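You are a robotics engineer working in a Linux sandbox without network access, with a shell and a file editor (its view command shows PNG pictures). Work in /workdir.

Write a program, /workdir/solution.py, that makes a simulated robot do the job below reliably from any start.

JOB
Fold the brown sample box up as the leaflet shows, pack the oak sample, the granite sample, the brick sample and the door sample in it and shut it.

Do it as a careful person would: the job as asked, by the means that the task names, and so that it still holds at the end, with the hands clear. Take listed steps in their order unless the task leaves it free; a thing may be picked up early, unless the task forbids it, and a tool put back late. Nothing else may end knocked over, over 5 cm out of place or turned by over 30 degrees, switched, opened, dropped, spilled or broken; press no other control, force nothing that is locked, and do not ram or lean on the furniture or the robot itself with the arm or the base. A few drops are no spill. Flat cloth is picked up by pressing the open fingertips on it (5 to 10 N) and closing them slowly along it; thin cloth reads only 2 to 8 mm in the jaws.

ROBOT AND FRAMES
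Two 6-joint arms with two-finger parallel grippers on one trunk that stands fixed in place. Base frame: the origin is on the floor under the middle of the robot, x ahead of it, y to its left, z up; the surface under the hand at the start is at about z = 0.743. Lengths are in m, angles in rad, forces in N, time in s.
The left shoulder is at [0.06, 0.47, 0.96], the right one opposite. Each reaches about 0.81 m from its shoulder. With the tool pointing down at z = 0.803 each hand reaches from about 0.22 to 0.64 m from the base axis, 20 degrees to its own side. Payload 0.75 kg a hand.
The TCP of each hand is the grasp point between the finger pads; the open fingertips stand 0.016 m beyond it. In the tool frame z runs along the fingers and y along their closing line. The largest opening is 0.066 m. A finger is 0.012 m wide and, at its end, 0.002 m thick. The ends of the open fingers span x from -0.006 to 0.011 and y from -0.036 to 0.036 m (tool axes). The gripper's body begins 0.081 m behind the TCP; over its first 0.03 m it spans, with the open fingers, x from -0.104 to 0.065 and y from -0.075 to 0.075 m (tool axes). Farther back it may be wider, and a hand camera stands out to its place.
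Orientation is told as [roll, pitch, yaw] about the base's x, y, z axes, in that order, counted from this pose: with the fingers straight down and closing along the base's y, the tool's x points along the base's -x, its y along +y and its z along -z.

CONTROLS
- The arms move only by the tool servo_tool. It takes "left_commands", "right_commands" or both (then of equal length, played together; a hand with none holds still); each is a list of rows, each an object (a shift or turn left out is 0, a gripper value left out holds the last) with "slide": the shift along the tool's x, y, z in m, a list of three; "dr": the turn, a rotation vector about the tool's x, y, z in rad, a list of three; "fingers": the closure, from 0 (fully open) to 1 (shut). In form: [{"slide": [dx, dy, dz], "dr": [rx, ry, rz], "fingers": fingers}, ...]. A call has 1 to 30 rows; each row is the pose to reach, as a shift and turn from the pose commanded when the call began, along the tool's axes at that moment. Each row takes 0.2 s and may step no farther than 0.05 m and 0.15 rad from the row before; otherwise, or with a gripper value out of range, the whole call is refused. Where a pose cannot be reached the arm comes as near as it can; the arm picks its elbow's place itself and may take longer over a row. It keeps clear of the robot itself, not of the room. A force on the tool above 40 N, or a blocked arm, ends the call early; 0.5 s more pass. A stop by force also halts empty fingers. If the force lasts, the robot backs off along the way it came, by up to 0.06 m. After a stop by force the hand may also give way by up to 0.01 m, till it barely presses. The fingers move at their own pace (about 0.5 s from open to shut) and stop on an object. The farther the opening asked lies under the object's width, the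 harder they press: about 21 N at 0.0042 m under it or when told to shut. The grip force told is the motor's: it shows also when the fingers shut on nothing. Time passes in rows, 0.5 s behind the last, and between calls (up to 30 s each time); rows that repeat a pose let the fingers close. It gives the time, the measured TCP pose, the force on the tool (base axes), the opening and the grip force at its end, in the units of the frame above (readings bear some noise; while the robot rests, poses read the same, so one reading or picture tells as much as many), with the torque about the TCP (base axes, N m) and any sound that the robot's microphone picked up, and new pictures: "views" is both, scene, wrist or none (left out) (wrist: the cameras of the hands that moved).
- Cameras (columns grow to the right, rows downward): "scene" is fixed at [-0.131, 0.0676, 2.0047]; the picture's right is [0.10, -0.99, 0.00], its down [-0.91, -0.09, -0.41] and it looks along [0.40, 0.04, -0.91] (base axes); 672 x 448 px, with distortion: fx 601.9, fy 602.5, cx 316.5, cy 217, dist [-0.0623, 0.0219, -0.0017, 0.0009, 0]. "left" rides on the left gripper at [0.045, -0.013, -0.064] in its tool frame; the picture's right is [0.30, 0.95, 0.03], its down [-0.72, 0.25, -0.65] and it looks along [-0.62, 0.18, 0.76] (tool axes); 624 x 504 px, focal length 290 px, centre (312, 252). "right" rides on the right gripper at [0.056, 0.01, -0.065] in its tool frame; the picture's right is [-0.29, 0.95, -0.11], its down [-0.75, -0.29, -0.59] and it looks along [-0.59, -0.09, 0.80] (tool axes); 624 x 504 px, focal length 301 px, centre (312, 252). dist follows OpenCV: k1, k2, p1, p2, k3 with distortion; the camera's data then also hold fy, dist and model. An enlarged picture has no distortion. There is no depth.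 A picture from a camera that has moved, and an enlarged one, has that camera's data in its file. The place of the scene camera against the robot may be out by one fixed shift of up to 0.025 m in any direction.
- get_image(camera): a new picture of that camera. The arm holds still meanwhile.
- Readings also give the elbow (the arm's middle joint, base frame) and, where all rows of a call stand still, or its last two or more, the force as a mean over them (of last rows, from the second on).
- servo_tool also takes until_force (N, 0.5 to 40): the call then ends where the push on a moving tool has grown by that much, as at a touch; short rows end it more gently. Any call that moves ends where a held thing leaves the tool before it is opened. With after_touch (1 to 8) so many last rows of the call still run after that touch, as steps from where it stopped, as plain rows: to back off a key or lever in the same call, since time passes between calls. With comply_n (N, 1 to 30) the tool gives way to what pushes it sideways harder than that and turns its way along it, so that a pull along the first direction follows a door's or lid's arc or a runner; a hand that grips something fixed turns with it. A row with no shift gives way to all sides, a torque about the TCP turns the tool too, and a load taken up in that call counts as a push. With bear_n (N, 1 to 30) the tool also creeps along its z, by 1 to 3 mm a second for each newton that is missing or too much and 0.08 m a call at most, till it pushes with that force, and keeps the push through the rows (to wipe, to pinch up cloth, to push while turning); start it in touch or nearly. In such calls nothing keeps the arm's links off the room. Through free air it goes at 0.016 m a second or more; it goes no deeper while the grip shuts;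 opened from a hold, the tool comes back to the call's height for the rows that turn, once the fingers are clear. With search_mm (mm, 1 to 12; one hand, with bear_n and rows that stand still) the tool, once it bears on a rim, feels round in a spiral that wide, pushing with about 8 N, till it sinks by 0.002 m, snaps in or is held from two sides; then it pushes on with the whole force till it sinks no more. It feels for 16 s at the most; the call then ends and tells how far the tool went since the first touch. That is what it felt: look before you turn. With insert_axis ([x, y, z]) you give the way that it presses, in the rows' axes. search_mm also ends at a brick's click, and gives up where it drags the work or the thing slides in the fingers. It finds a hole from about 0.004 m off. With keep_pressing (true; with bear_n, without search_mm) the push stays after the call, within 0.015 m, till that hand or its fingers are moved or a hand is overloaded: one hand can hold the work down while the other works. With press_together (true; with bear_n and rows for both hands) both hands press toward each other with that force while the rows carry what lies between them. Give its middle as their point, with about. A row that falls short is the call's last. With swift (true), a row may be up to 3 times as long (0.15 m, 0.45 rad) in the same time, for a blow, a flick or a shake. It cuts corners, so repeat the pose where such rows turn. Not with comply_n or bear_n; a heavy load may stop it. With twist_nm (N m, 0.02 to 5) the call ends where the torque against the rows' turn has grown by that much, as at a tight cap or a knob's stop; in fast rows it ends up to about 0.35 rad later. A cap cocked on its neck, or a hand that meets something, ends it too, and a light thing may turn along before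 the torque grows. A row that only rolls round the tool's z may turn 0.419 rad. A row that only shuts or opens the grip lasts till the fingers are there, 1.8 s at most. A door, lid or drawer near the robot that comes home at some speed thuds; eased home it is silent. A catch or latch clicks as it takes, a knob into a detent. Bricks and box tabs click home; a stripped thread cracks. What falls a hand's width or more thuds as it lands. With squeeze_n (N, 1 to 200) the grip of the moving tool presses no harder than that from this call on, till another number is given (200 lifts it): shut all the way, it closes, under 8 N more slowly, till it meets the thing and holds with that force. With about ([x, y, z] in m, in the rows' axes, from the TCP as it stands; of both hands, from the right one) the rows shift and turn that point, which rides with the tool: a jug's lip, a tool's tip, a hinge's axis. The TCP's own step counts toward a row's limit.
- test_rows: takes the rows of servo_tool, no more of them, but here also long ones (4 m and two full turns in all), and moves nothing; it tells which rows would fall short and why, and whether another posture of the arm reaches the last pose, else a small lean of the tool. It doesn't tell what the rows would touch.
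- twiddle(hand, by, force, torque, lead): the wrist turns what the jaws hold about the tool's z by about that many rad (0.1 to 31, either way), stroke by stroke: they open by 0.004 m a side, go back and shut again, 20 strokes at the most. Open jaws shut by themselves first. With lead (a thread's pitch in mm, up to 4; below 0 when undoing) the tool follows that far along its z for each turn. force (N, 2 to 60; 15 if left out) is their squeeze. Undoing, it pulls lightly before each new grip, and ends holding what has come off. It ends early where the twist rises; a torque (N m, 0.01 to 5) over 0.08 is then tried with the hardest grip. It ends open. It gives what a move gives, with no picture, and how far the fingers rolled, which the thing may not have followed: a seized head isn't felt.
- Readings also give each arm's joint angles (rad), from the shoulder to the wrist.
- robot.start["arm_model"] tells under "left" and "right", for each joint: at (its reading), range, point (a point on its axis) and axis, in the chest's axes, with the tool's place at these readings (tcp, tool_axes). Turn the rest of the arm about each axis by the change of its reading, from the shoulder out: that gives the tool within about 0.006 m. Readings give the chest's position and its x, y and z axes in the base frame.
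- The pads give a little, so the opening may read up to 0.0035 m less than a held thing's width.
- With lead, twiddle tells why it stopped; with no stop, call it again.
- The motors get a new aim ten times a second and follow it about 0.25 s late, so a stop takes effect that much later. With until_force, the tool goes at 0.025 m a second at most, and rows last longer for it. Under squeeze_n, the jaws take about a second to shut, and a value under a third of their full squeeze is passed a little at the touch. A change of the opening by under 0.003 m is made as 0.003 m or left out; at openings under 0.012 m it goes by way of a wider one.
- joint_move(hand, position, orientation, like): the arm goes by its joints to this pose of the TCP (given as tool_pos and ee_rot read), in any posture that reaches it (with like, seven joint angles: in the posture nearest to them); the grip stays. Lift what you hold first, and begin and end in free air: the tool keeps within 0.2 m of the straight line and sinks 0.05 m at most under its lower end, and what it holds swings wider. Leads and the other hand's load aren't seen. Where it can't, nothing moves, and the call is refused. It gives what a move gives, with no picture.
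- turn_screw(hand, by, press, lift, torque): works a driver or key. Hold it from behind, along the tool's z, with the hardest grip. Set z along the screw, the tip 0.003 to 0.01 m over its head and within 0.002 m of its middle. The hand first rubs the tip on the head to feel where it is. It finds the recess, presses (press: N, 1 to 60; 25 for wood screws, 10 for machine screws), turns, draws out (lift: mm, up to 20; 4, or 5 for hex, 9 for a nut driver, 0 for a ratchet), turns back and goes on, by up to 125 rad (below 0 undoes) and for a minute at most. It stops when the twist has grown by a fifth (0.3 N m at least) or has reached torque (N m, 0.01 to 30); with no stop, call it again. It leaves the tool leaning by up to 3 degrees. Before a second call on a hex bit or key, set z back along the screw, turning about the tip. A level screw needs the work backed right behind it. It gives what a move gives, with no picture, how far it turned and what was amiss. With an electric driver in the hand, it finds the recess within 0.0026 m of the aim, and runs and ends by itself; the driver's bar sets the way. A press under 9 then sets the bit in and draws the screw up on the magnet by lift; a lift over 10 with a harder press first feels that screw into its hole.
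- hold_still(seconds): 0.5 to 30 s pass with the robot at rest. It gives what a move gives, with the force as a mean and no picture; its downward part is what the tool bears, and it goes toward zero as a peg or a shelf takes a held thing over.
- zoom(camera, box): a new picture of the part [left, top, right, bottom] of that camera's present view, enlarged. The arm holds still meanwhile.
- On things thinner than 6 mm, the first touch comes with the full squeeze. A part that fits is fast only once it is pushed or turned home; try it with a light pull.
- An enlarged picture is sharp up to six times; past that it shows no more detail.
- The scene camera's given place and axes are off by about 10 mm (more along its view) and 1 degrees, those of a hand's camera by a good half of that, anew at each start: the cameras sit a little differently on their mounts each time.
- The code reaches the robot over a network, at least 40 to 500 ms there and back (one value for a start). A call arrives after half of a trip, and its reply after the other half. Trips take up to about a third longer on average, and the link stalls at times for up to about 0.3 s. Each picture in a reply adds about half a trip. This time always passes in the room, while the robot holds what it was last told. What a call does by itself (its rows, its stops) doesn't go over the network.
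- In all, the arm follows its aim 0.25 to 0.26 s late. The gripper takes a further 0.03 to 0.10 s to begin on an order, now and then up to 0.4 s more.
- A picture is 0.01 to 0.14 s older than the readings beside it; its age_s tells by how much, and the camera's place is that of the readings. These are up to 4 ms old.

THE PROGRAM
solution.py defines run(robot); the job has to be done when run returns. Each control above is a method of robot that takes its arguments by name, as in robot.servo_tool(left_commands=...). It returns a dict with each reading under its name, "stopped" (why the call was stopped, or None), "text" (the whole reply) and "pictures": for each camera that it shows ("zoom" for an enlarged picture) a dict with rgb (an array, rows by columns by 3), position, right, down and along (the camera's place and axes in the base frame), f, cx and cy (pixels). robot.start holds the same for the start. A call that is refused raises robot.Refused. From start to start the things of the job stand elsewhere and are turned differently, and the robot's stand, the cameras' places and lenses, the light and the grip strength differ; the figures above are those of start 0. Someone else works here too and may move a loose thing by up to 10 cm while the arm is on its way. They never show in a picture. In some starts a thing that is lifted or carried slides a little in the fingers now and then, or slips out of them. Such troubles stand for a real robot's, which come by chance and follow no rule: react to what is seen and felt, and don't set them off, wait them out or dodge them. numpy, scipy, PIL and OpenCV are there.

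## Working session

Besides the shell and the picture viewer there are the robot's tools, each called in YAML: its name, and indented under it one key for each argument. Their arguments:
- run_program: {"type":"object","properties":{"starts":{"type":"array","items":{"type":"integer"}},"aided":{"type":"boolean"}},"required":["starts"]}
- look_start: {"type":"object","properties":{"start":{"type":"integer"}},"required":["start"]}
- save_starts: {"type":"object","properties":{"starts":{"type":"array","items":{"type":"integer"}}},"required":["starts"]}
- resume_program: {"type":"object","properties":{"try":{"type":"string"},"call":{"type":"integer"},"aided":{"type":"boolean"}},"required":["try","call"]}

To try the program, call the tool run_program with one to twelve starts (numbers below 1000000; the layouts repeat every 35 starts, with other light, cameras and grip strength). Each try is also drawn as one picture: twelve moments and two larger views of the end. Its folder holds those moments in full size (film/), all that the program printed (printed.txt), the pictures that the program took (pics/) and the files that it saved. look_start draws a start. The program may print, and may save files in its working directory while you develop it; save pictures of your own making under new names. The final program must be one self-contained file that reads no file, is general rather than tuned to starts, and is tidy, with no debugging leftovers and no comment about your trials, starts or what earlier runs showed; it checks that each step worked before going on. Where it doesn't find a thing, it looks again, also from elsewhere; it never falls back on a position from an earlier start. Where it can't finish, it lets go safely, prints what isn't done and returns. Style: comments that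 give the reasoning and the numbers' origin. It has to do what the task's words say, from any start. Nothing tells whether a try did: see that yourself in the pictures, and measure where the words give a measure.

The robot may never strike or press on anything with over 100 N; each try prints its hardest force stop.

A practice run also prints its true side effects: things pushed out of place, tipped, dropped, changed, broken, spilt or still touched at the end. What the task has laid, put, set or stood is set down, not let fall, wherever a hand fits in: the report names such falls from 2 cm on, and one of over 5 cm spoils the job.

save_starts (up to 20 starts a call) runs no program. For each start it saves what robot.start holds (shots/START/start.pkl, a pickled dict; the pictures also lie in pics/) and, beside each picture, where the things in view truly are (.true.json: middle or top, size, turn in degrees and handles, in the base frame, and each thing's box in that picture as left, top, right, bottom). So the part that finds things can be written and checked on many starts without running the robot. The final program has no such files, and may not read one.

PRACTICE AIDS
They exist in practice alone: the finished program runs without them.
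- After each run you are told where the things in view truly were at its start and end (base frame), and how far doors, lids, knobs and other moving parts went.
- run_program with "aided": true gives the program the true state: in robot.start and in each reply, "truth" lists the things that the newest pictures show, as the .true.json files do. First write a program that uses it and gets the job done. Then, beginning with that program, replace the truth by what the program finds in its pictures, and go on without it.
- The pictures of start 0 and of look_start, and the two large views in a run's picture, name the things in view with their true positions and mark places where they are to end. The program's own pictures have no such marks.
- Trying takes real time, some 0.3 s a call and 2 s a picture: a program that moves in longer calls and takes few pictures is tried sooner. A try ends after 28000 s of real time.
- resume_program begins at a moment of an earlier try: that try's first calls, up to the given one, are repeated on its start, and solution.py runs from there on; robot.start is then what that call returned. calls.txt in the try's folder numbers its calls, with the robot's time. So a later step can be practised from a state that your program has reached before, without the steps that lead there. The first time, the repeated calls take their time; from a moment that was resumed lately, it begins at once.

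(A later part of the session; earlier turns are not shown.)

```bash
cd /workdir && cat dev/prim.py dev/bot1.py
```

```text
from bot1 import *
from box import *
d2r=np.radians
def pol(r,a,off=0): a=d2r(a); return np.array([r*np.cos(a)+off*np.sin(a),r*np.sin(a)-off*np.cos(a)])
def ht(H,p,a,w=0,s=0,lean=0,flip=1):
    """tool in hinge frame H: point p (u,n mm) is w mm outward of the tool's middle; the hand lies in direction a (deg; 90 upright)"""
    back=np.array([np.cos(d2r(a)),0,np.sin(d2r(a))]); out=np.array([back[2],0,-back[0]])
    return H@tool(np.array([p[0],s,p[1]])-w*out,-(back*np.cos(d2r(lean))+Y*np.sin(d2r(lean))),flip*out)
BODY=np.array([(x,y,z) for x in (-22,22) for y in (-75,75) for z in (-88,-115)]+[(65,y,-80) for y in (-25,25)]+[(-104,y,z) for y in (-22,22) for z in (-125,-150)])/1e3
def solve(b,h,Ts):
    Q=[ik(h,inv(b.cal[h][1])@T@pose(p=-TIP)) for T in Ts]
    return None if any(q is None for q in Q) else np.array(Q)
def cost(b,h,Ts,z0):
    Q=solve(b,h,Ts)
    if Q is None or (Q<LO+.1).any() or (Q>HI-.1).any() or np.abs(np.diff(Q,axis=0)).max(initial=0)>2: return 1e9
    P=np.concatenate([app(T,BODY) for T in Ts])
    if P[:,2].min()<z0+.008 or ((P[:,0]<.175)&(P[:,2]<.84)).any(): return 1e9
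    return max(0,.25-Q[:,4].min())*20+.1*abs(Q[0,5])
def choose(b,h,gen,z0):
    o=sorted((cost(b,h,gen(dict(lean=l,flip=f)),z0)+abs(l)/10,l,f) for l in range(-24,25,3) for f in (1,-1))
    if o[0][1]: print('choose',np.round(o[0],2))
    assert o[0][0]<1e8
    return dict(lean=o[0][1],flip=o[0][2])
def up(T,d): return pose(p=[0,0,d/1e3])@T
def transit(b,h,T,z):
    A=b.aim(h)
    if A[2,3]<z: b.move(h,up(A,1e3*(z-A[2,3])))
    if b.lost: b.hop(h,b.aim(h)); b.lost=False
    G=up(T,max(0,1e3*(z-T[2,3]))); q1=ik(h,inv(b.cal[h][1])@G@pose(p=-TIP))-b.cal[h][0]; q0=b.q[h]; A=b.aim(h)
    n=int(max(np.abs(q1-q0)[[0,1,2,3,4,5]].sum()/0.13,np.linalg.norm(A[:3,3]-G[:3,3])/0.025))+1
    b.follow(h,[pose(b.true(h,q0+(q1-q0)*k/n)[:3,:3],A[:3,3]+(G[:3,3]-A[:3,3])*k/n) for k in range(1,n+1)])
    b.move(h,T)
class Job:
    def __init__(s,robot):
        s.b,s.B=start11(robot); s.z=s.B[2,3]; s.ang={}; s.h='left'
        if s.b.r['t']<.5: s.b.hop('right',tool([330,-300,950])); s.b.hop('left',tool([380,200,900]))
        s.see([0,0,0],'start',130)
    def see(s,p,tag='',w=70,wrist=True):
        if wrist: s.ang.update(angles(s.b.pic(s.h)))
        r=s.b.peek(app(s.B,p),w,tag); s.ang.update(angles(r))
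        T={''.join(w[0] for w in o['name'].split()[3:]):o for o in r['truth'] if 'now' in o}; B=tbox(r,s.z); num=den=0
        for n,o in T.items():
            if n in ('rs','ls','fw','bw','l','wt','iw'):
                a=-B[:3,:3]@crease(n)[:3,1]; num+=np.cross(a,o['axis'])[2]; den+=1
        s.B=B@pose(rot(Z,num/max(den,1)))
    def st(s,H,k):
        b=s.b; T=inv(H)@b.at(s.h); o=b.r['left_opening']/2*k['flip']; i_,o_=app(T,[0,-o,0])*1e3,app(T,[0,o,0])*1e3
        return 'in %.1f,%.1f out %.1f,%.1f op %.1f'%(i_[0],i_[2]-1.5,o_[0],o_[2]+1.5,abs(o)*2e3)
    def lift(s,n,top=28,sq=11,fz=18,sv=0,gap=4,a1=140,cycles=1):
        b,h=s.b,s.h; H=hinge(s.B,s.ang,n); W=WIDTH[n]; P=(inv(s.B)@H)[:3,3]; op=min(66,W+12); tilt=np.degrees(3.4/W)
        g=lambda k:[ht(H,(W+gap,-1.5),90-tilt,op/2,sv,0,k['flip'])]+[ht(H,pol(W-10,a),a,0,sv,**k) for a in np.linspace(90,a1,12)]
        k=choose(b,h,g,s.z); T0=g(k)[0]; f=k['flip']; ax=-H[:3,1]; b.follow(h,[b.aim(h)],grip=1-op/66,squeeze_n=sq)
        tip=lambda side,T=None:app(b.at(h) if T is None else T,[0,side*f*b.r['left_opening']/2,0])
        transit(b,h,up(T0,20),s.z+.09); b.move(h,up(T0,6),step=.005); b.settle(h,.0015)
        b.push(h,[0,0,-fz]); b.follow(h,[T0],ff=0,vmax=.007); log=[s.st(H,k)]; zt=tip(1)[2]
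        b.follow(h,[T0@pose(p=[0,f*d/1e3,0]) for d in (1,3,4,4,4)],grip=1,ff=0); o=b.r['left_opening']; log.append(s.st(H,k))
        p=tip(1); T=pose(p=p-tip(1,T0))@T0; p*=1e3
        if o*1e3<W-2:
            o2=W+6; T1=about(p,ax,-2)@T; sh=pose(p=[0,-f*(o2/1e3-o)/2,0]); d=tilt-np.degrees(3/o2-(.003-(tip(-1)[2]-zt))/o); T=about(p,ax,d)@T@sh
            b.push(h,[0,0,-fz],[0,f*o/2,0]); b.follow(h,[T1,T1,T1@sh,T1@sh,T1@sh,T],grip=[1,1-o2/66],ff=0)
            b.push(h,[0,0,-fz]); b.follow(h,[T]*6,grip=[1-o2/66]*2+[1],ff=0); o=b.r['left_opening']; log.append(s.st(H,k))
        b.push(h,[0,0,-fz],[0,-f*o/2,0]); p=tip(-1,T)*1e3; R=lambda a:about(p,ax,a)@T
        while ik(h,inv(b.cal[h][1])@R(top)@pose(p=-TIP))[4]<.2 or abs(ik(h,inv(b.cal[h][1])@R(top)@pose(p=-TIP))[3])>1.2: top-=1
        def free(T):
            b.push(h,[0,0,-6],[0,-f*o/2,0]); b.follow(h,[T],ff=0,vmax=.015); o1=b.r['left_opening']; o3=min(.066,o1+.007)
            b.follow(h,[T,T]+[T@pose(p=[0,f*(o3-o)/2*x,0]) for x in (.5,1,1)],grip=[1-x/.066 for x in (o1,o1,(o1+o3)/2,o3)],ff=0); return pose(p=[0,f*(o3-o)/2,0])
        b.follow(h,[R(a) for a in np.linspace(2,top,12)]+[R(top)]*8+[R(a) for a in np.linspace(top,8,5)],ff=0); log.append(s.st(H,k)); assert b.r['left_opening']>.035,log
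        sh=free(R(8)); T=about(p,H[:3,0],-k['lean'])@R(1)
        b.move(h,T@sh,turn=.04,ff=0); b.push(h,[0,0,-fz],[0,-f*o/2,0]); b.follow(h,[T@sh]*2+[T]*4,grip=1,ff=0,vmax=.01); log.append(s.st(H,k))
        b.follow(h,[R(a) for a in np.linspace(2,45,16)]+[R(45)]*10+[R(a) for a in np.linspace(45,18,6)],ff=0); log.append(s.st(H,k))
        free(R(18)); b.push(h,[0,0,0]); b.follow(h,[b.aim(h),up(b.aim(h),10)],vmax=.015); print(top,*log,sep=' | '); s.see(P,'rest',wrist=False)
        H=pose(p=Z*(zt-s.z))@hinge(s.B,s.ang,n)
        th=s.ang[n]; depth=14; aa=np.linspace(th,90,20); ws=3+depth/np.tan(d2r(aa))
        Ts=[ht(H,pol(W,a,1.5)-[0,depth],90,w/2,sv,**k) for a,w in zip(aa,ws)]
        b.move(h,Ts[0],step=.005); b.follow(h,Ts[:1]*3+Ts+Ts[-1:]*2,grip=list(1-np.r_[ws[0]+8,ws[0]+2,ws[0],ws-3]/66),squeeze_n=200); print(s.st(H,k)); s.see(P,'pulled',wrist=False)
        s.held=H,k,W-depth,P,sv
    def over(s,a1=140,top=140,fz=4,hold=20):
        b,h=s.b,s.h; H,k,r,P,sv=s.held; Ts=[ht(H,pol(r,a),a,0,sv,**k) for a in np.linspace(90,a1,18)]
        b.push(h,[0,0,-fz],lock=False); b.follow(h,Ts); s.see(P,'turned',wrist=False)
        if top>a1:
            w=13; T=lambda a:ht(H,pol(r,a,1.5),min(a1,max(a,90)),w/2,sv,**k)
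            b.follow(h,[ht(H,pol(r,a),a1,0,sv,**k) for a in (a1+4,a1+8)]); s.see(P,'pressed',wrist=False)
            b.follow(h,[T(a1+8)]*3,grip=1-w/66); s.see(P,'opened',wrist=False)
            for a in range(a1+15,top+1,10): b.follow(h,[T(a-5),T(a)]); s.see(P,'pressed',wrist=False)
            b.push(h,[0,0,0],lock=False); b.follow(h,[T(a) for a in np.linspace(top,70,24)])
        else: b.follow(h,Ts[-1:]*hold+Ts[::-1]+[ht(H,pol(r,80),85,0,sv,**k)]); b.push(h,[0,0,0],lock=False)
        b.follow(h,[b.aim(h)]*2,grip=.4); b.move(h,up(b.aim(h),40)); s.see(P,'rest')
    def drag(s,p,yaw,at=(0,0),fz=4):
        b,h=s.b,s.h; G=pose(rot(Z,d2r(yaw)),[*p,s.z]); L=tool([*at,3]); b.follow(h,[b.aim(h)],grip=0,squeeze_n=11)
        transit(b,h,up(s.B@L,8),s.z+.09); b.push(h,[0,0,-fz]); b.follow(h,[s.B@L],ff=0,vmax=.007); b.move(h,G@L,step=.012,turn=.06)
        b.push(h,[0,0,0]); b.follow(h,[G@L,up(G@L,10),up(G@L,40)],vmax=.015); s.see([0,0,0],'dragged',130)
    def ear(s,n,top=155,r=33,depth=14,fz=2,hold=15):
        b,h=s.b,s.h; H=hinge(s.B,s.ang,n); th=s.ang.get(n,0); sg=np.sign(H[2,1]); P=(inv(s.B)@H)[:3,3]
        T=lambda a,f:H@pose(rot(Y,-d2r(a)))@tool([r,sg*(25-depth),0],-sg*Y,f*Z)
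        f=min((1,-1),key=lambda f:cost(b,h,[T(a,f) for a in np.linspace(th,top,12)],s.z)); b.follow(h,[b.aim(h)],grip=.6)
        transit(b,h,up(T(th,f),30),s.z+.09); b.move(h,T(th,f),step=.008); b.settle(h,.002); b.follow(h,[b.aim(h)]*3,grip=1); b.push(h,[0,0,-fz],lock=False)
        b.follow(h,[T(a,f) for a in np.linspace(th,90,16)]); s.see(P,'half '+n,wrist=False)
        b.follow(h,[T(a,f) for a in np.linspace(95,top,12)]+[T(top,f)]*hold); s.see(P,'turned',wrist=False)
        b.push(h,[0,0,0],lock=False); b.follow(h,[T(a,f) for a in np.linspace(top,105,9)]); b.follow(h,[b.aim(h)]*2,grip=.5); b.move(h,up(b.aim(h),40)); s.see(P,'rest')
    def carry(s,n,p,yaw,sv=0,depth=20):
        b,h=s.b,s.h; H=hinge(s.B,s.ang,n); th=s.ang[n]; G=pose(rot(Z,d2r(yaw)),[*p,s.z])@inv(s.B)
        g=lambda k:[M@ht(H,pol(WIDTH[n]-depth,th),th+5,0,sv,**k) for M in (np.eye(4),G)]
        A,B=g(choose(b,h,g,s.z)); b.follow(h,[b.aim(h)],grip=.5); transit(b,h,up(A,35),s.z+.09); b.move(h,A,step=.008); b.follow(h,[A]*3,grip=1)
        b.move(h,B,step=.012,turn=.06); b.follow(h,[B]*2,grip=.5); b.move(h,up(B,45)); s.see([0,0,0],'carried',130)
    def wall(s,a1=142,a2=160):
        b,h=s.b,s.h; H,k,r,P,sv=s.held; B=s.B.copy(); P=[0,-.09,.03]
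        T=lambda fw,ab:ht(hinge(B,dict(fw=fw,wt=(ab-fw)/2),'iw'),pol(r,(ab-fw)/2),(ab-fw)/2,0,sv,**k)
        b.push(h,[0,0,-4],lock=False); b.follow(h,[T(0,a) for a in np.linspace(90,a1,14)]+[T(0,a1)]*15); s.see(P,'curled',wrist=False)
        b.follow(h,[T(92*x,a1+(a2-a1)*x) for x in np.linspace(0,1,24)]+[T(92,a2)]*20); s.see(P,'raised',wrist=False)
        b.push(h,[0,0,0],lock=False); b.follow(h,[T(92-37*x,a2-25*x) for x in np.linspace(0,1,10)]); b.follow(h,[b.aim(h)]*2,grip=.4); b.move(h,b.aim(h)@pose(p=[0,0,-.03])); s.see(P,'rest')
    def roll(s,rho=40):
        b,h=s.b,s.h; B=s.B.copy(); P=[0,-.09,.03]; f0=s.ang['fw']; a0=f0+s.ang['wt']+s.ang['iw']
        def T(fw,ab,t,slack,k):
            F=frames(dict(fw=fw,wt=(ab-fw)/2,iw=(ab-fw)/2)); p=app(F['iw'],[0,-.1435-rho/1e3,0])*1e3; c=app(F['fw'],[0,-.1365,0])*1e3
            z=np.array([0,np.sin(d2r(t)),-np.cos(d2r(t))]); out=np.array([0,z[2],-z[1]]); w=min(66,(c-p)@out+slack)
            return B@tool(p+out*w/2,z,k['flip']*out),1-w/66
        K=[(f0,a0-15,35,25),(f0+15,165,35,4),(90,175,30,0),(90,225,12,0),(90,268,0,0)]
        S=[[a+(np.array(c)-a)*x for x in np.linspace(0,1,13)[1:]] for a,c in zip(np.array(K),K[1:])]
        k=choose(b,h,lambda k:[T(*x,k)[0] for x in K],s.z); T0,g=T(*K[0],k); b.follow(h,[b.aim(h)],grip=g); transit(b,h,T0,s.z+.12); b.settle(h,.002)
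        for seg in S:
            Ts,gs=zip(*[T(*x,k) for x in seg]); r=b.follow(h,list(Ts),grip=list(gs)); print([l for l in r['text'].split('\n') if 'sound' in l or 'click' in l]); s.see(P,'roll')
        r=b.follow(h,[b.aim(h)]*4,grip=1); print([l for l in r['text'].split('\n') if 'sound' in l or 'click' in l]); s.see(P,'pinched')
        b.follow(h,[b.aim(h)]*3,grip=.6); s.see(P,'open'); b.move(h,up(b.aim(h),70)); s.see(P,'rest')
from bot0 import *
from vis0 import *
TIP=np.array([0.001,0,0.016])
def sagfric(h,q):
    g=grav(h,q)
    return np.array([0,2.3*g[1],2.1*g[2],0,3*g[4],0])/1e3, np.array([3,4+1.25*abs(g[1]),8.5,3,4,3])/1e3
class Bot1(Bot):
    def __init__(s,robot,cal,name='state'):
        super().__init__(robot); s.cal=cal; s.dir={h:np.zeros(6) for h in SH}; s.trim={h:np.zeros(6) for h in SH}
        f=f'/workdir/tmp/{name}.pkl'
        s.q={h:ik(h,read_pose(s.r,h)) for h in SH}
        if s.r['t']<0.5:
            for h in SH: s.cmd[h]=pose(DOWN,s.cmd[h][:3,3]+[0,0,0.004])
        else:
            import glob
            for f in sorted(glob.glob('/workdir/runs/*/log.pkl'))[::-1]:
                m=[e for e in pickle.load(open(f,'rb')) if -0.01<=s.r['t']-e.get('t',-9)<1.5 and np.abs(np.subtract(e['left_tool_pos'],s.r['left_tool_pos'])).max()<0.001 and e['call']!='start']
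                if m: s.cmd=m[-1]['cmd']; s.q,s.dir,s.trim=m[-1]['st']; break
            else: print('NO STATE')
    def keep(s,r,name):
        import copy
        r=super().keep(r,name)
        if name!='start': s.log[-1]['st']=copy.deepcopy((s.q,s.dir,s.trim))
        return r
    def true(s,h,q): return s.cal[h][1]@fk(h,q+s.cal[h][0])@pose(p=TIP)
    def joints(s,h,T):
        q=ik(h,inv(s.cal[h][1])@T@pose(p=-TIP),s.q[h]+s.cal[h][0]); assert q is not None and (q>LO).all() and (q<HI).all(),(h,T,q)
        return q-s.cal[h][0]
    def at(s,h): return s.true(h,ik(h,read_pose(s.r,h),s.q[h]))
    def aim(s,h): return s.true(h,s.q[h])
    def order(s,h):
        sag,fr=sagfric(h,s.q[h]); return fk(h,s.q[h]-sag+fr*s.dir[h]+s.trim[h])
    def path(s,h,Ts,ff=1):
        out=[]
        for T in Ts:
            q=s.joints(h,T); d=q-s.q[h]; s.dir[h]=np.clip(s.dir[h]+ff*d/0.003,-1,1); s.trim[h]*=np.exp(-np.abs(d)/0.1); s.q[h]=q; out.append(s.order(h))
        return out
    def hop(s,h,T):
        s.q[h]=s.joints(h,T); s.dir[h]*=0; s.trim[h]*=0; return s.jump(h,s.order(h))
    def follow(s,h,Ts,grip=None,ff=1,**kw): return s.play({h:s.path(h,Ts,ff)},{} if grip is None else {h:grip},**kw)
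    def move(s,h,T,step=0.025,turn=0.1,hold=0,**kw): return s.follow(h,line(s.aim(h),T,step,turn)+[T]*hold,**kw)
    def settle(s,h,tol=0.001,n=4):
        for k in range(n):
            e=s.at(h)[:3,3]-s.aim(h)[:3,3]
            if np.linalg.norm(e)<tol: break
            d=s.q[h]-ik(h,read_pose(s.r,h),s.q[h])
            for j in range(6):
                if abs(d[j])<0.0015: continue
                if d[j]*s.dir[h][j]>0.9*abs(d[j]): s.trim[h][j]+=d[j]
                else: s.dir[h][j]=np.sign(d[j]); s.trim[h][j]=0
            s.play({h:[s.order(h)]*2})
        if np.linalg.norm(s.at(h)[:3,3]-s.aim(h)[:3,3])>2*tol: print('settle',k,np.round(1e3*(s.at(h)[:3,3]-s.aim(h)[:3,3]),1))
    def peek(s,p,w=60,tag=''):
        sc=s.scene; u=pix(sc,app(inv(cam_pose(sc)),p)); r=s.zoom('scene',[max(0,u[0]-w),max(0,u[1]-w*2/3),min(672,u[0]+w),min(448,u[1]+w*2/3)]); s.tell(r,tag); return r
    def tell(s,r,tag=''):
        T={o['name'].replace('brown sample box ',''):o for o in r.get('truth',[])}; b=T.get('brown sample box',{})
        print(len(s.log)-1,s.r['t'],tag,b.get('centre'),b.get('yaw'),b.get('tilt'),{''.join(w[0] for w in n.split()):o['now'] for n,o in T.items() if abs(o.get('now',0))>1.9},*[(s.r[h+'_ft_force'],s.r[h+'_opening'],s.r[h+'_grasp_force']) for h in s.show])
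    show=['left']
def tool(p,z=-Z,y=Y):
    z=unit(z); y=unit(y-z*np.dot(y,z)); return pose(np.stack([np.cross(y,z),y,z],1),np.array(p)/1e3)
def about(p,axis,deg):
    R=rot(axis,np.radians(deg)); p=np.array(p)/1e3; return pose(R,p-R@p)
CAL11={'left':(np.array([-9.9,13.5,-5.4,68.2,19.5,18.9])/1e3+np.array([0,-.5*7,1.6*3.6,0,0,0])/1e3,pose(rotv(np.array([4.6,-10.9,-13.7])/1e3),np.array([8.4,1.9,-1.7])/1e3)),
       'right':(np.array([-25,-1.7,-0.5,83,-5,-17.4])/1e3,pose(rot(Z,-0.006),[0,-0.0006,0]))}
B11=pose(np.eye(3),[0.407,0.134,0.731])
def start11(robot):
    b=Bot1(robot,CAL11); b.scene=pickle.load(open('/workdir/shots/11/start.pkl','rb'))['pictures']['scene']; return b,B11
KP=np.array([43,265,227,78,37,10.4])
def push(s,h,F,at=(0,0,0),lock=True):
    """feed a force F (base axes, by the tool on the world) forward"""
    s.F[h]=(np.array(F,float),np.array(at,float))
    if lock: s.dir[h]=np.array([0,1. if F[2]<0 else 0,0,0,0,0]); s.trim[h]*=0
def order(s,h):
    q=s.q[h]; sag,fr=sagfric(h,q); T,P,A=chain(h,q); F,at=s.F[h]; p=app(T,TIP+at)
    tau=np.array([np.cross(p-P[j],F)@A[j] for j in range(6)])
    return fk(h,q-sag+fr*s.dir[h]+s.trim[h]+tau/KP)
Bot1.push=push; Bot1.order=order; Bot1.F={h:(np.zeros(3),np.zeros(3)) for h in SH}
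def angles(r): return {''.join(w[0] for w in o['name'].split()[3:]):o['now'] for o in r['truth'] if 'now' in o}
def tbox(r,z=0.731):
    B=truth_box(r); B[2,3]=z; return B
```

```bash
cd /workdir && cat dev/box.py dev/kin.py
```

```text
from kin import *
# name: parent, point on crease (flat, mm), outward direction, outline (flat, mm)
def _mirror(P): return [(-x,y) for x,y in P[::-1]]
def _both(P): return P+_mirror(P)
PANELS={'base':(None,(0,0),(0,1),_both([(96.5,-81.5),(96.5,81.5)])),
 'fw':('base',(0,-81.5),(0,-1),_both([(98.3,-136.5),(98.3,-87),(96.5,-81.5)])),
 'wt':('fw',(0,-136.5),(0,-1),_both([(94,-143.5),(94,-136.5)])),
 'iw':('wt',(0,-143.5),(0,-1),_both([(36,-196),(38,-199),(69,-199),(71,-196),(91,-196),(94,-143.5)])),
 'bw':('base',(0,81.5),(0,1),_both([(96.5,81.5),(97,136.6)])),
 'l':('bw',(0,136.6),(0,1),_both([(93,136.6),(93,142),(91.5,142),(91.5,281.2),(93,281.2),(93,288.5)])),
 'lf':('l',(0,288.5),(0,1),_both([(87.5,288.5),(76,334.4)]))}
for c,m in (('r',1),('l',-1)):
    f=(lambda P:P) if m>0 else _mirror
    PANELS[c+'s']=('base',(m*96.5,0),(m,0),f([(96.5,-78.3),(152,-78.3),(152,78.3),(96.5,78.3)]))
    PANELS[c+'fe']=(c+'s',(m*125,-78.3),(0,-1),f([(100,-78.3),(100,-138.2),(140,-138.2),(150,-118.2),(150,-78.3)]))
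    PANELS[c+'be']=(c+'s',(m*125,78.3),(0,1),f([(150,78.3),(150,116.8),(140,136.8),(100,136.8),(100,78.3)]))
    PANELS[c+'lw']=('l',(m*91.5,228),(m,0),f([(91.5,142),(102,143.6),(111.4,149.9),(120.4,160),(130.1,174.5),(139.4,192.8),(139.4,262.8),(91.5,281.2)]))
WIDTH={'rs':55.5,'ls':55.5,'rlw':47.9,'llw':47.9,'lf':45.9,'iw':52.5,'wt':59.5,'rfe':59.9,'lfe':59.9,'rbe':58.5,'lbe':58.5}
def crease(n):
    """flat frame on the crease: x outward, z up (inner face), y = z cross x; folding turns about -y"""
    _,p,u,_=PANELS[n]; u=np.array([*u,0.]); return pose(np.stack([u,np.cross(Z,u),Z],1),[p[0]/1e3,p[1]/1e3,0.0015])
def frames(ang):
    F={'base':np.eye(4)}
    for n,(par,*_) in PANELS.items():
        if par: C=crease(n); F[n]=F[par]@C@pose(rot(Y,-np.radians(ang.get(n,0))))@inv(C)
    return F
def hinge(B,ang,n): return B@frames(ang)[PANELS[n][0]]@crease(n)
import numpy as np, cv2, json, pickle, os
from scipy.spatial.transform import Rotation as Rot
DOWN=np.diag([-1.,1.,-1.])
def rot(axis,a):
    axis=np.asarray(axis,float); return cv2.Rodrigues(axis/np.linalg.norm(axis)*a)[0]
def rotv(v): return cv2.Rodrigues(np.asarray(v,float))[0]
def logv(R): return Rot.from_matrix(R).as_rotvec()
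X,Y,Z=np.eye(3)
def pose(R=np.eye(3),p=(0,0,0)):
    T=np.eye(4); T[:3,:3]=R; T[:3,3]=p; return T
def inv(T): return pose(T[:3,:3].T,-T[:3,:3].T@T[:3,3])
def app(T,P): return np.asarray(P,float)@T[:3,:3].T+T[:3,3]
def unit(v): v=np.asarray(v,float); return v/np.linalg.norm(v)
def read_pose(r,h): return pose(Rot.from_euler('xyz',r[h+'_ee_rot']).as_matrix()@DOWN,r[h+'_tool_pos'])
SH={'left':np.array([0.06,0.4698,0.96]),'right':np.array([0.06,-0.4702,0.96])}
L1=np.hypot(0.05955,0.3); A1=np.arctan2(0.05955,0.3); L2=0.3; L3=0.19974
TOOL0=np.array([[0,0,1.],[0,1,0],[-1,0,0]])
LO=np.array([-3.054,-1.815,-1.536,-3.054,-1.832,-3.054]); HI=np.array([3.054,1.2217,1.536,3.054,2.199,3.054])
# own joint convention: waist +z, shoulder +y, elbow +y (0: forearm square to upper arm's long part), roll +x, pitch +y, roll +x
def chain(h,q):
    R1=rot(Z,q[0]); R2=R1@rot(Y,q[1]); e=SH[h]+R2@[0.05955,0,0.3]; R3=R2@rot(Y,q[2]); w=e+R3[:,0]*L2
    R4=R3@rot(X,q[3]); R5=R4@rot(Y,q[4]); R6=R5@rot(X,q[5])
    return pose(R6@TOOL0,w+R6[:,0]*L3),np.array([SH[h],SH[h],e,w,w,w]),np.array([Z,R1[:,1],R1[:,1],R3[:,0],R4[:,1],R5[:,0]])
def fk(h,q): return chain(h,q)[0]
def ik(h,T,near=None):
    w=T[:3,3]-L3*T[:3,2]-SH[h]; q0=np.arctan2(w[1],w[0]); r=np.hypot(w[0],w[1]); d=np.linalg.norm(w)
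    if d>L1+L2-0.001 or d<0.05: return None
    a=np.arccos((L1*L1+d*d-L2*L2)/(2*L1*d)); b=np.arccos((L1*L1+L2*L2-d*d)/(2*L1*L2))
    q1=np.arctan2(r,w[2])-a-A1; q2=np.pi/2-b+A1
    M=(rot(Z,q0)@rot(Y,q1+q2)).T@T[:3,:3]@TOOL0.T
    q4=np.arccos(np.clip(M[0,0],-1,1)); q3=np.arctan2(M[1,0],-M[2,0]); q5=np.arctan2(M[0,1],M[0,2])
    q=np.array([q0,q1,q2,q3,q4,q5])
    return q
def between(A,B,s): return pose(A[:3,:3]@rotv(s*logv(A[:3,:3].T@B[:3,:3])),A[:3,3]+s*(B[:3,3]-A[:3,3]))
def line(A,B,step=0.03,turn=0.12):
    n=int(np.ceil(max(np.linalg.norm(B[:3,3]-A[:3,3])/step,np.linalg.norm(logv(A[:3,:3].T@B[:3,:3]))/turn,1e-9)))
    return [between(A,B,(k+1)/n) for k in range(n)]
def grav(h,q):
    T,P,A=chain(h,q)
    ms=[(0.79,P[1]+(P[2]-P[1])*0.7,1),(0.73,P[2]+(P[3]-P[2])*0.62,2),(0.115,P[3]+0.047*T[:3,2],4),(0.85,P[3]+0.11*T[:3,2]-0.012*T[:3,0],5)]
    return np.array([sum(np.cross(c-P[j],[0,0,-9.81*m])@A[j] for m,c,l in ms if l>=j) for j in range(6)])
```

```bash
cd /workdir && cat dev/bot0.py dev/vis0.py last.sh mont.py tmp/cal.py
```

```text
from kin import *
np.set_printoptions(precision=4,suppress=True,linewidth=200)
class Bot:
    lost=False
    def __init__(s,robot):
        s.robot=robot; s.r=robot.start; s.log=[]
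        s.cmd={h:read_pose(s.r,h) for h in SH}
        s.keep(s.r,'start')
    def keep(s,r,name):
        if 'left_tool_pos' in r: s.r=r
        e={k:v for k,v in r.items() if k!='pictures'}; e['call']=name; e['cmd']={h:s.cmd[h].copy() for h in SH}; e['read']={h:read_pose(s.r,h) for h in SH}
        e['pictures']={c:{k:(v if k!='rgb' else cv2.imencode('.png',v)[1]) for k,v in p.items()} for c,p in r.get('pictures',{}).items()}
        s.log.append(e); return r
    def save(s): pickle.dump(s.log,open('log.pkl','wb'))
    def jump(s,h,T):
        r=s.robot.joint_move(hand=h,position=T[:3,3].tolist(),orientation=Rot.from_matrix(T[:3,:3]@DOWN).as_euler('xyz').tolist())
        s.cmd[h]=T.copy(); return s.keep(r,'jump')
    def play(s,paths,grip={},**kw):
        if len(paths)==1:
            (h,p),=paths.items(); P=[]; G=[]; A=s.cmd[h]
            for k,T in enumerate(p):
                l=line(A,T,kw.pop('vmax',0.045) if k==0 else .045,.14); P+=l; A=T
                if h in grip: G+=[grip[h] if np.isscalar(grip[h]) else grip[h][min(k,len(grip[h])-1)]]*len(l)
            paths={h:P}; grip={h:G} if G else {}
        n=max(len(p) for p in paths.values())
        for k in range(0,n,30):
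            a={}
            for h,p in paths.items():
                p=(p+[p[-1]]*(n-len(p)))[k:k+30]; I=inv(s.cmd[h]); rows=[]
                for j,T in enumerate(p):
                    D=I@T; row={'slide':D[:3,3].tolist(),'dr':logv(D[:3,:3]).tolist()}
                    if h in grip: row['fingers']=float(grip[h] if np.isscalar(grip[h]) else grip[h][min(k+j,len(grip[h])-1)])
                    rows.append(row)
                a[h+'_commands']=rows; s.cmd[h]=p[-1].copy()
            r=s.keep(s.robot.servo_tool(**a,**{q:v for q,v in kw.items() if q!='views' or k+30>=n}),'servo')
            if 'held thing left' in (r['stopped'] or ''):
                import re; done=min(n-1,k+int(re.search(r'row (\d+)',r['stopped'])[1])); print('(left the tool)')
                for h in paths: s.cmd[h]=read_pose(r,h)
                return s.play({h:p[done:] for h,p in paths.items()},{h:g[done:] for h,g in grip.items()},**kw)
            if r['stopped'] or 'out of reach' in r['text']:
                print('STOP',r['t'],r['stopped'],[l for l in r['text'].split('\n') if 'reach' in l]); s.lost=True
                for h in paths: s.cmd[h]=read_pose(r,h)
                break
        return r
    def go(s,h,T,step=0.03,turn=0.12,grip=None,hold=0,**kw):
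        return s.play({h:line(s.cmd[h],T,step,turn)+[T]*hold},{} if grip is None else {h:grip},**kw)
    def pic(s,c): return s.keep(s.robot.get_image(camera=c),'pic')
    def zoom(s,c,box): return s.keep(s.robot.zoom(camera=c,box=[int(b) for b in box]),'zoom')
def truth_box(r):
    T={o['name']:o for o in r['truth']}; b=T['brown sample box']; c=np.array(b['centre']); a=np.radians(b['yaw'])
    return pose(rot(Z,a),[c[0],c[1],b['foot_top_z'][0]])
from kin import *
from scipy import ndimage as ndi
HALF=[(0,-196),(36,-196),(38,-199),(69,-199),(71,-196),(91,-196),(94,-143.5),(94,-136.5),(98.3,-136.5),(98.3,-87),(96.5,-81.5),(96.5,-78.3),(100,-78.3),(100,-138.2),(140,-138.2),(150,-118.2),(150,-78.3),(152,-78.3),(152,78.3),(150,78.3),(150,116.8),(140,136.8),(100,136.8),(100,78.3),(96.5,78.3),(97,136.6),(93,136.6),(93,142),(102,143.6),(111.4,149.9),(120.4,160),(130.1,174.5),(139.4,192.8),(139.4,262.8),(93,281.2),(93,288.2),(87.5,288.6),(76,334.4),(0,334.4)]
OUT=np.array(HALF[1:-1]+[(-x,y) for x,y in HALF[-2:0:-1]])/1000
SLOT=[np.array([(a,-77.7),(a,-73.2),(b,-73.2),(b,-77.7)])/1000 for a,b in ((35,71.5),(-71.5,-35))]
def samples(step=0.004):
    P=[];N=[]
    for poly in [OUT]+SLOT:
        for a,b in zip(poly,np.roll(poly,-1,0)):
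            L=np.linalg.norm(b-a); n=max(1,int(L/step)); d=(b-a)/L
            if L<0.003: continue
            for k in range(n): P.append([*(a+(b-a)*(k+.5)/n),0.003]); N.append([d[1],-d[0],0])
    return np.array(P),np.array(N)
SP,SN=samples()
def cam_pose(c):
    R=np.stack([c['right'],c['down'],c['along']],1); U,_,V=np.linalg.svd(R); return pose(U@V,c['position'])
def pix(c,Pc):
    z=np.maximum(Pc[...,2],1e-4); x=Pc[...,0]/z; y=Pc[...,1]/z
    if c.get('dist') is not None:
        k1,k2,p1,p2,k3=c['dist']; r2=np.minimum(x*x+y*y,2); g=1+k1*r2+k2*r2**2+k3*r2**3
        x,y=x*g+2*p1*x*y+p2*(r2+2*x*x),y*g+p1*(r2+2*y*y)+2*p2*x*y
    return np.stack([c['cx']+c['f']*x-.5,c['cy']+c.get('fy',c['f'])*y-.5],-1)
def decode(c):
    c=dict(c); c['rgb']=cv2.imdecode(c['rgb'],1); return c
def chroma(rgb):
    f=cv2.GaussianBlur(rgb.astype(np.float32),(0,0),0.8)+6; return (f[...,0]-f[...,2])/f.sum(-1), f
def fit_flat(c,CB,iters=(40,30,20,12,8,5,4,3)):
    """CB: box->camera"""
    ch,f=chroma(c['rgb']); H,W=ch.shape
    g=f[...,0]-f[...,2]
    m=np.zeros((H,W),np.uint8)
    G=np.stack(np.meshgrid(np.arange(-.09,.09,.005),np.arange(-.18,.3,.005),[.003]),-1).reshape(-1,3)
    u=pix(c,app(CB,G)).astype(int); u=u[(u[:,0]>=0)&(u[:,0]<W)&(u[:,1]>=0)&(u[:,1]<H)]
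    card=np.percentile(ch[u[:,1],u[:,0]],70); lum=np.percentile(f.sum(-1)[u[:,1],u[:,0]],70)
    CB0=CB.copy()
    for R in iters:
        Pc=app(CB,SP); uv=pix(c,Pc); t=pix(c,app(CB,SP+1e-4*np.cross(Z,SN)))-uv; n=pix(c,app(CB,SP+1e-4*SN))-uv
        t/=np.linalg.norm(t,axis=1)[:,None]+1e-12; n-=t*(n*t).sum(1)[:,None]; n/=np.linalg.norm(n,axis=1)[:,None]+1e-12
        ok=(Pc[:,2]>0.03)&(uv[:,0]>3)&(uv[:,0]<W-4)&(uv[:,1]>3)&(uv[:,1]<H-4)
        s=np.arange(-R-2,R+2.01,0.5); q=uv[:,None]+s[None,:,None]*n[:,None]
        pr=ndi.map_coordinates(g,[q[...,1],q[...,0]],order=1,mode='nearest'); pc=ndi.map_coordinates(ch,[q[...,1],q[...,0]],order=1,mode='nearest')
        d=(pr[:,2:-6]-pr[:,6:-2])*(pc[:,:-8]>0.6*card)*(1-0.5*(s[4:-4]/R)**2)
        k=d.argmax(1); i=np.arange(len(k)); ok&=d[i,k]>0.2*card*lum; kk=np.clip(k,1,d.shape[1]-2)
        a,b_,c_=d[i,kk-1],d[i,kk],d[i,kk+1]; off=s[4:-4][kk]+0.5*np.clip(0.5*(a-c_)/(a-2*b_+c_-1e-9),-1,1)
        tgt=(uv+off[:,None]*n)[ok]; nn=n[ok]; P=SP[ok]
        for it in range(6):
            Pc=app(CB,P); u0=pix(c,Pc); r=((tgt-u0)*nn).sum(1)
            D=np.stack([((pix(c,Pc+1e-5*e)-u0)*nn).sum(1)/1e-5 for e in np.eye(3)],1)
            J=np.hstack([D,np.cross(Pc,D)]); w=1/(1+(r/max(0.6,R/6))**2)**2
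            A=J.T@(J*w[:,None])+np.diag([1e4]*3+[1e2]*3); x=np.linalg.solve(A,J.T@(w*r)); CB=pose(rotv(x[3:]),x[:3])@CB
    return CB,dict(n=int((np.abs(r)<1).sum()),m=len(r),sd=np.sqrt(np.diag(np.linalg.inv(A))),tgt=tgt,r=r,A=A)
def draw(c,CB,col=(0,255,0),im=None):
    im=c['rgb'][...,::-1].copy() if im is None else im
    Pc=app(CB,SP)
    for u in pix(c,Pc[Pc[:,2]>0.02]):
        if np.abs(u).max()<5000: cv2.circle(im,(int(round(u[0])),int(round(u[1]))),1,col,-1)
    return im
R=$(ls -d runs/* | tail -1); python3 mont.py tmp/a.png ${1:-4} ${2:-400} $(ls $R/pics/*${3}.png | grep -v /000_)
import sys, cv2, numpy as np
def mont(files,out,cols=2,w=None):
    ims=[cv2.imread(f) if isinstance(f,str) else f for f in files]
    W=w or max(i.shape[1] for i in ims)
    ims=[cv2.resize(i,(W,int(i.shape[0]*W/i.shape[1])),interpolation=cv2.INTER_AREA) for i in ims]
    H=max(i.shape[0] for i in ims)
    o=[]
    for i,f in zip(ims,files):
        c=np.zeros((H,W,3),np.uint8); c[:i.shape[0]]=i
        if isinstance(f,str): cv2.putText(c,f.split('/')[-1][:-4],(3,14),0,0.5,(0,255,255),1)
        o.append(c)
    while len(o)%cols: o.append(np.zeros((H,W,3),np.uint8))
    cv2.imwrite(out,np.vstack([np.hstack(o[k:k+cols]) for k in range(0,len(o),cols)]))
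if __name__=='__main__':
    mont(sys.argv[4:],sys.argv[1],int(sys.argv[2]),int(sys.argv[3]))
import sys; sys.path[:0]=['dev','.']
from vis0 import *
from scipy.optimize import least_squares
np.set_printoptions(precision=1,suppress=True,linewidth=200)
F=pickle.load(open(sys.argv[1]+'/fits.pkl','rb'))
def grav(h,q):
    T,P,A=chain(h,q)
    ms=[(0.79,P[1]+(P[2]-P[1])*0.7,1),(0.73,P[2]+(P[3]-P[2])*0.62,2),(0.115,P[3]+0.047*T[:3,2],4),(0.85,P[3]+0.11*T[:3,2]-0.012*T[:3,0],5)]
    return np.array([sum(np.cross(c-P[j],[0,0,-9.81*m])@A[j] for m,c,l in ms if l>=j) for j in range(6)])
for h in SH:
    D=[f for f in F if f[0]==h and f[4]['n']>100 and f[4]['n']>0.85*f[4]['m']]
    Q=[ik(h,d[1]) for d in D]; G=[grav(h,q) for q in Q]
    def res(x,raw=False):
        o=[]
        for (h_,T,C,Ct,info,cmd),q,g in zip(D,Q,G):
            M=inv(T)@C; P=pose(rotv(x[21:24]),x[18:21])@fk(h,q+x[:6]+x[12:18]*g)@M@pose(rotv(x[9:12]),x[6:9]); E=inv(P)@Ct
            e=np.r_[E[:3,3],logv(E[:3,:3])]
            if raw:
                E2=Ct@inv(M); P2=P@inv(M); o.append(np.r_[(E2[:3,3]-P2[:3,3])*1e3,np.degrees(logv(E2[:3,:3]@P2[:3,:3].T))])
            else: o.append(np.linalg.cholesky(np.linalg.inv(np.linalg.inv(info['A'])+np.diag([0.0005]*3+[0.002]*3)**2)).T@e)
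        return np.array(o) if raw else np.r_[np.ravel(o),x/sig]
    for name,sig in (('off+cam',np.r_[[.05]*6,[.005]*3,[.01]*3,[1e-6]*6,[.0005]*3,1e-6,1e-6,.005]),('+sag',np.r_[[.05]*6,[.005]*3,[.01]*3,[.02]*6,[.0005]*3,1e-6,1e-6,.005]),('+base',np.r_[[.05]*6,[.005]*3,[.01]*3,[.02]*6,[.05]*3,[.05]*3])):
        s=least_squares(res,np.zeros(24),x_scale=sig); r=res(s.x,True); print(h,name,round(s.cost),s.x*1e3,'\n  rms',np.sqrt((r**2).mean(0)))
        if name=='+sag': print(r.T)
```

```bash
cd /workdir && ls runs/024_start11 runs/024_start11/pics | head -60; cat runs/024_start11/printed.txt; tail -60 runs/024_start11/calls.txt | cut -c1-100
```

```text
runs/024_start11:
calls.txt
film
film.png
log.pkl
pics
printed.txt
solution.py

runs/024_start11/pics:
198_left.json
198_left.png
199_left.json
199_left.png
200_zoom.json
200_zoom.png
227_zoom.json
227_zoom.png
230_zoom.json
230_zoom.png
233_zoom.json
233_zoom.png
236_zoom.json
236_zoom.png
240_left.json
240_left.png
241_zoom.json
241_zoom.png
250_left.json
250_left.png
251_zoom.json
251_zoom.png
253_left.json
253_left.png
254_zoom.json
254_zoom.png
256_left.json
256_left.png
257_zoom.json
257_zoom.png
260_left.json
260_left.png
261_zoom.json
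261_zoom.png
263_left.json
263_left.png
264_zoom.json
264_zoom.png
266_left.json
266_left.png
267_zoom.json
267_zoom.png
269_left.json
269_left.png
270_zoom.json
270_zoom.png
2 279.7 start [0.396, 0.312, 0.733] 0.0 0 {'lfe': 87.3, 'ls': 72.8, 'rfe': 86.4, 'lbe': -8.2, 'rs': 79.8} ([0.8, -0.2, -3.4], 0.0328, 0.1)
28 | in -8.4,1.0 out 55.2,-0.2 op 63.8 | in 7.8,-0.2 out 54.7,-0.1 op 47.0 | in -0.9,-0.3 out 55.0,-0.2 op 56.0 | in -0.7,0.3 out 54.8,8.6 op 55.7 | in 1.4,-0.2 out 52.4,0.8 op 51.0 | in 1.2,0.8 out 49.3,18.2 op 50.2
26 329.1 rest [0.395, 0.313, 0.733] 0.0 0 {'iw': 22.2, 'rfe': 86.3, 'lfe': 87.0, 'rs': 79.8, 'ls': 72.8, 'lbe': -8.2} ([3.0, -2.4, -2.9], 0.0574, 0.1)
in 2.1,38.7 out 3.8,41.7 op 1.7
29 336.8 pulled [0.394, 0.311, 0.733] 0.0 0 {'iw': 77.0, 'wt': 12.1, 'rfe': 86.1, 'lfe': 86.7, 'rs': 79.8, 'ls': 72.8, 'lbe': -8.2} ([4.6, -4.8, -0.1], 0.0017, 32.9)
31 343.4 curled [0.392, 0.318, 0.733] 0.0 0 {'iw': 131.6, 'wt': 9.3, 'rfe': 86.1, 'lfe': 86.7, 'rs': 79.8, 'ls': 72.8, 'lbe': -8.2} ([0.3, -0.5, 3.2], 0.0017, 33.1)
34 353.7 raised [0.393, 0.379, 0.753] 0.0 10 {'iw': 132.8, 'fw': 7.7, 'wt': 8.0, 'rfe': 86.1, 'lfe': 86.7, 'rs': 79.8, 'ls': 72.8, 'bw': 3.7, 'lbe': -8.2} ([-3.3, -1.1, 2.3], 0.0017, 32.5)
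39 358.8 rest [0.393, 0.342, 0.733] 0.0 0 {'iw': 78.5, 'rfe': 85.9, 'lfe': 86.6, 'rs': 79.8, 'ls': 72.8, 'lbe': -8.2} ([3.2, -0.3, -3.4], 0.0397, 0.0)
[]
48 377.8 roll [0.393, 0.396, 0.733] 0.0 0 {'iw': 80.7, 'rfe': 85.9, 'lfe': 86.5, 'rs': 79.8, 'ls': 72.8, 'lbe': -8.2} ([4.1, -5.1, -4.0], 0.0476, 0.1)
[]
51 381.3 roll [0.392, 0.418, 0.733] 0.0 0 {'iw': 78.6, 'rfe': 85.9, 'lfe': 86.5, 'rs': 79.8, 'ls': 72.8, 'lbe': -8.2} ([3.2, -4.1, -1.9], 0.0447, 0.3)
[]
54 384.7 roll [0.392, 0.42, 0.733] 0.0 0 {'iw': 78.5, 'rfe': 85.9, 'lfe': 86.5, 'rs': 79.8, 'ls': 72.8, 'lbe': -8.2} ([3.8, -2.7, -2.6], 0.0325, 0.1)
[]
57 388.6 roll [0.392, 0.417, 0.733] 0.0 0 {'iw': 73.8, 'rfe': 85.9, 'lfe': 86.5, 'rs': 79.8, 'ls': 72.8, 'lbe': -8.2} ([4.4, -2.1, -3.0], 0.0113, 0.1)
[]
60 390.6 pinched [0.392, 0.409, 0.733] 0.0 0 {'iw': 87.3, 'wt': 2.6, 'rfe': 85.7, 'lfe': 86.3, 'rs': 79.8, 'ls': 72.8, 'lbe': -8.2} ([3.3, -1.2, 0.1], 0.0017, 33.2)
63 392.5 open [0.392, 0.409, 0.733] 0.0 0 {'iw': 78.5, 'rfe': 85.7, 'lfe': 86.3, 'rs': 79.8, 'ls': 72.8, 'lbe': -8.2} ([1.3, -1.0, -1.4], 0.0267, 0.0)
66 394.1 rest [0.392, 0.409, 0.733] 0.0 0 {'iw': 78.5, 'rfe': 85.7, 'lfe': 86.3, 'rs': 79.8, 'ls': 72.8, 'lbe': -8.2} ([0.1, 0.5, -3.3], 0.0267, 0.1)
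170 289.6 s servo_tool
171 290.6 s servo_tool
172 291.6 s servo_tool
173 292.7 s servo_tool
174 293.7 s servo_tool
175 295.3 s servo_tool
176 297.1 s servo_tool
177 299.2 s servo_tool
178 305.8 s servo_tool
179 311.5 s servo_tool
180 312.4 s servo_tool
181 314.2 s servo_tool
182 315.7 s servo_tool
183 317.7 s servo_tool
184 324.4 s servo_tool
185 325.5 s servo_tool
186 326.5 s servo_tool
187 328.1 s servo_tool
188 329.1 s servo_tool
189 329.3 s zoom
190 330.8 s servo_tool
191 336.8 s servo_tool
192 336.9 s zoom
193 343.4 s servo_tool
194 343.5 s zoom
195 350.3 s servo_tool
196 353.7 s servo_tool
197 353.8 s zoom
198 356.5 s servo_tool
199 357.8 s servo_tool
200 358.8 s servo_tool
201 358.9 s get_image
202 359.1 s zoom
203 360.3 s servo_tool
204 361.1 s servo_tool
205 367.8 s servo_tool
206 371.8 s servo_tool
207 373.3 s servo_tool
208 374.3 s servo_tool
209 377.8 s servo_tool
210 378.0 s get_image
211 378.1 s zoom
212 381.3 s servo_tool
213 381.4 s get_image
214 381.6 s zoom
215 384.7 s servo_tool
216 384.8 s get_image
217 385.0 s zoom
218 388.6 s servo_tool
219 388.7 s get_image
220 388.9 s zoom
221 390.6 s servo_tool
222 390.8 s get_image
223 391.0 s zoom
224 392.5 s servo_tool
225 392.6 s get_image
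226 392.8 s zoom
227 394.1 s servo_tool
228 394.2 s get_image
229 394.4 s zoom
```

View /workdir/start0/pics/000_scene.png

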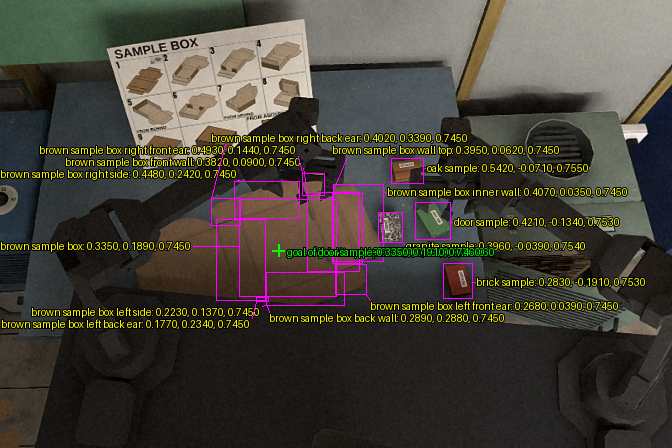

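```bash
cd /workdir && python3 mont.py tmp/a.png 3 560 runs/024_start11/pics/{200,227,233,236,241}_zoom.png runs/024_start11/pics/240_left.png
```

```text
(no output)
```

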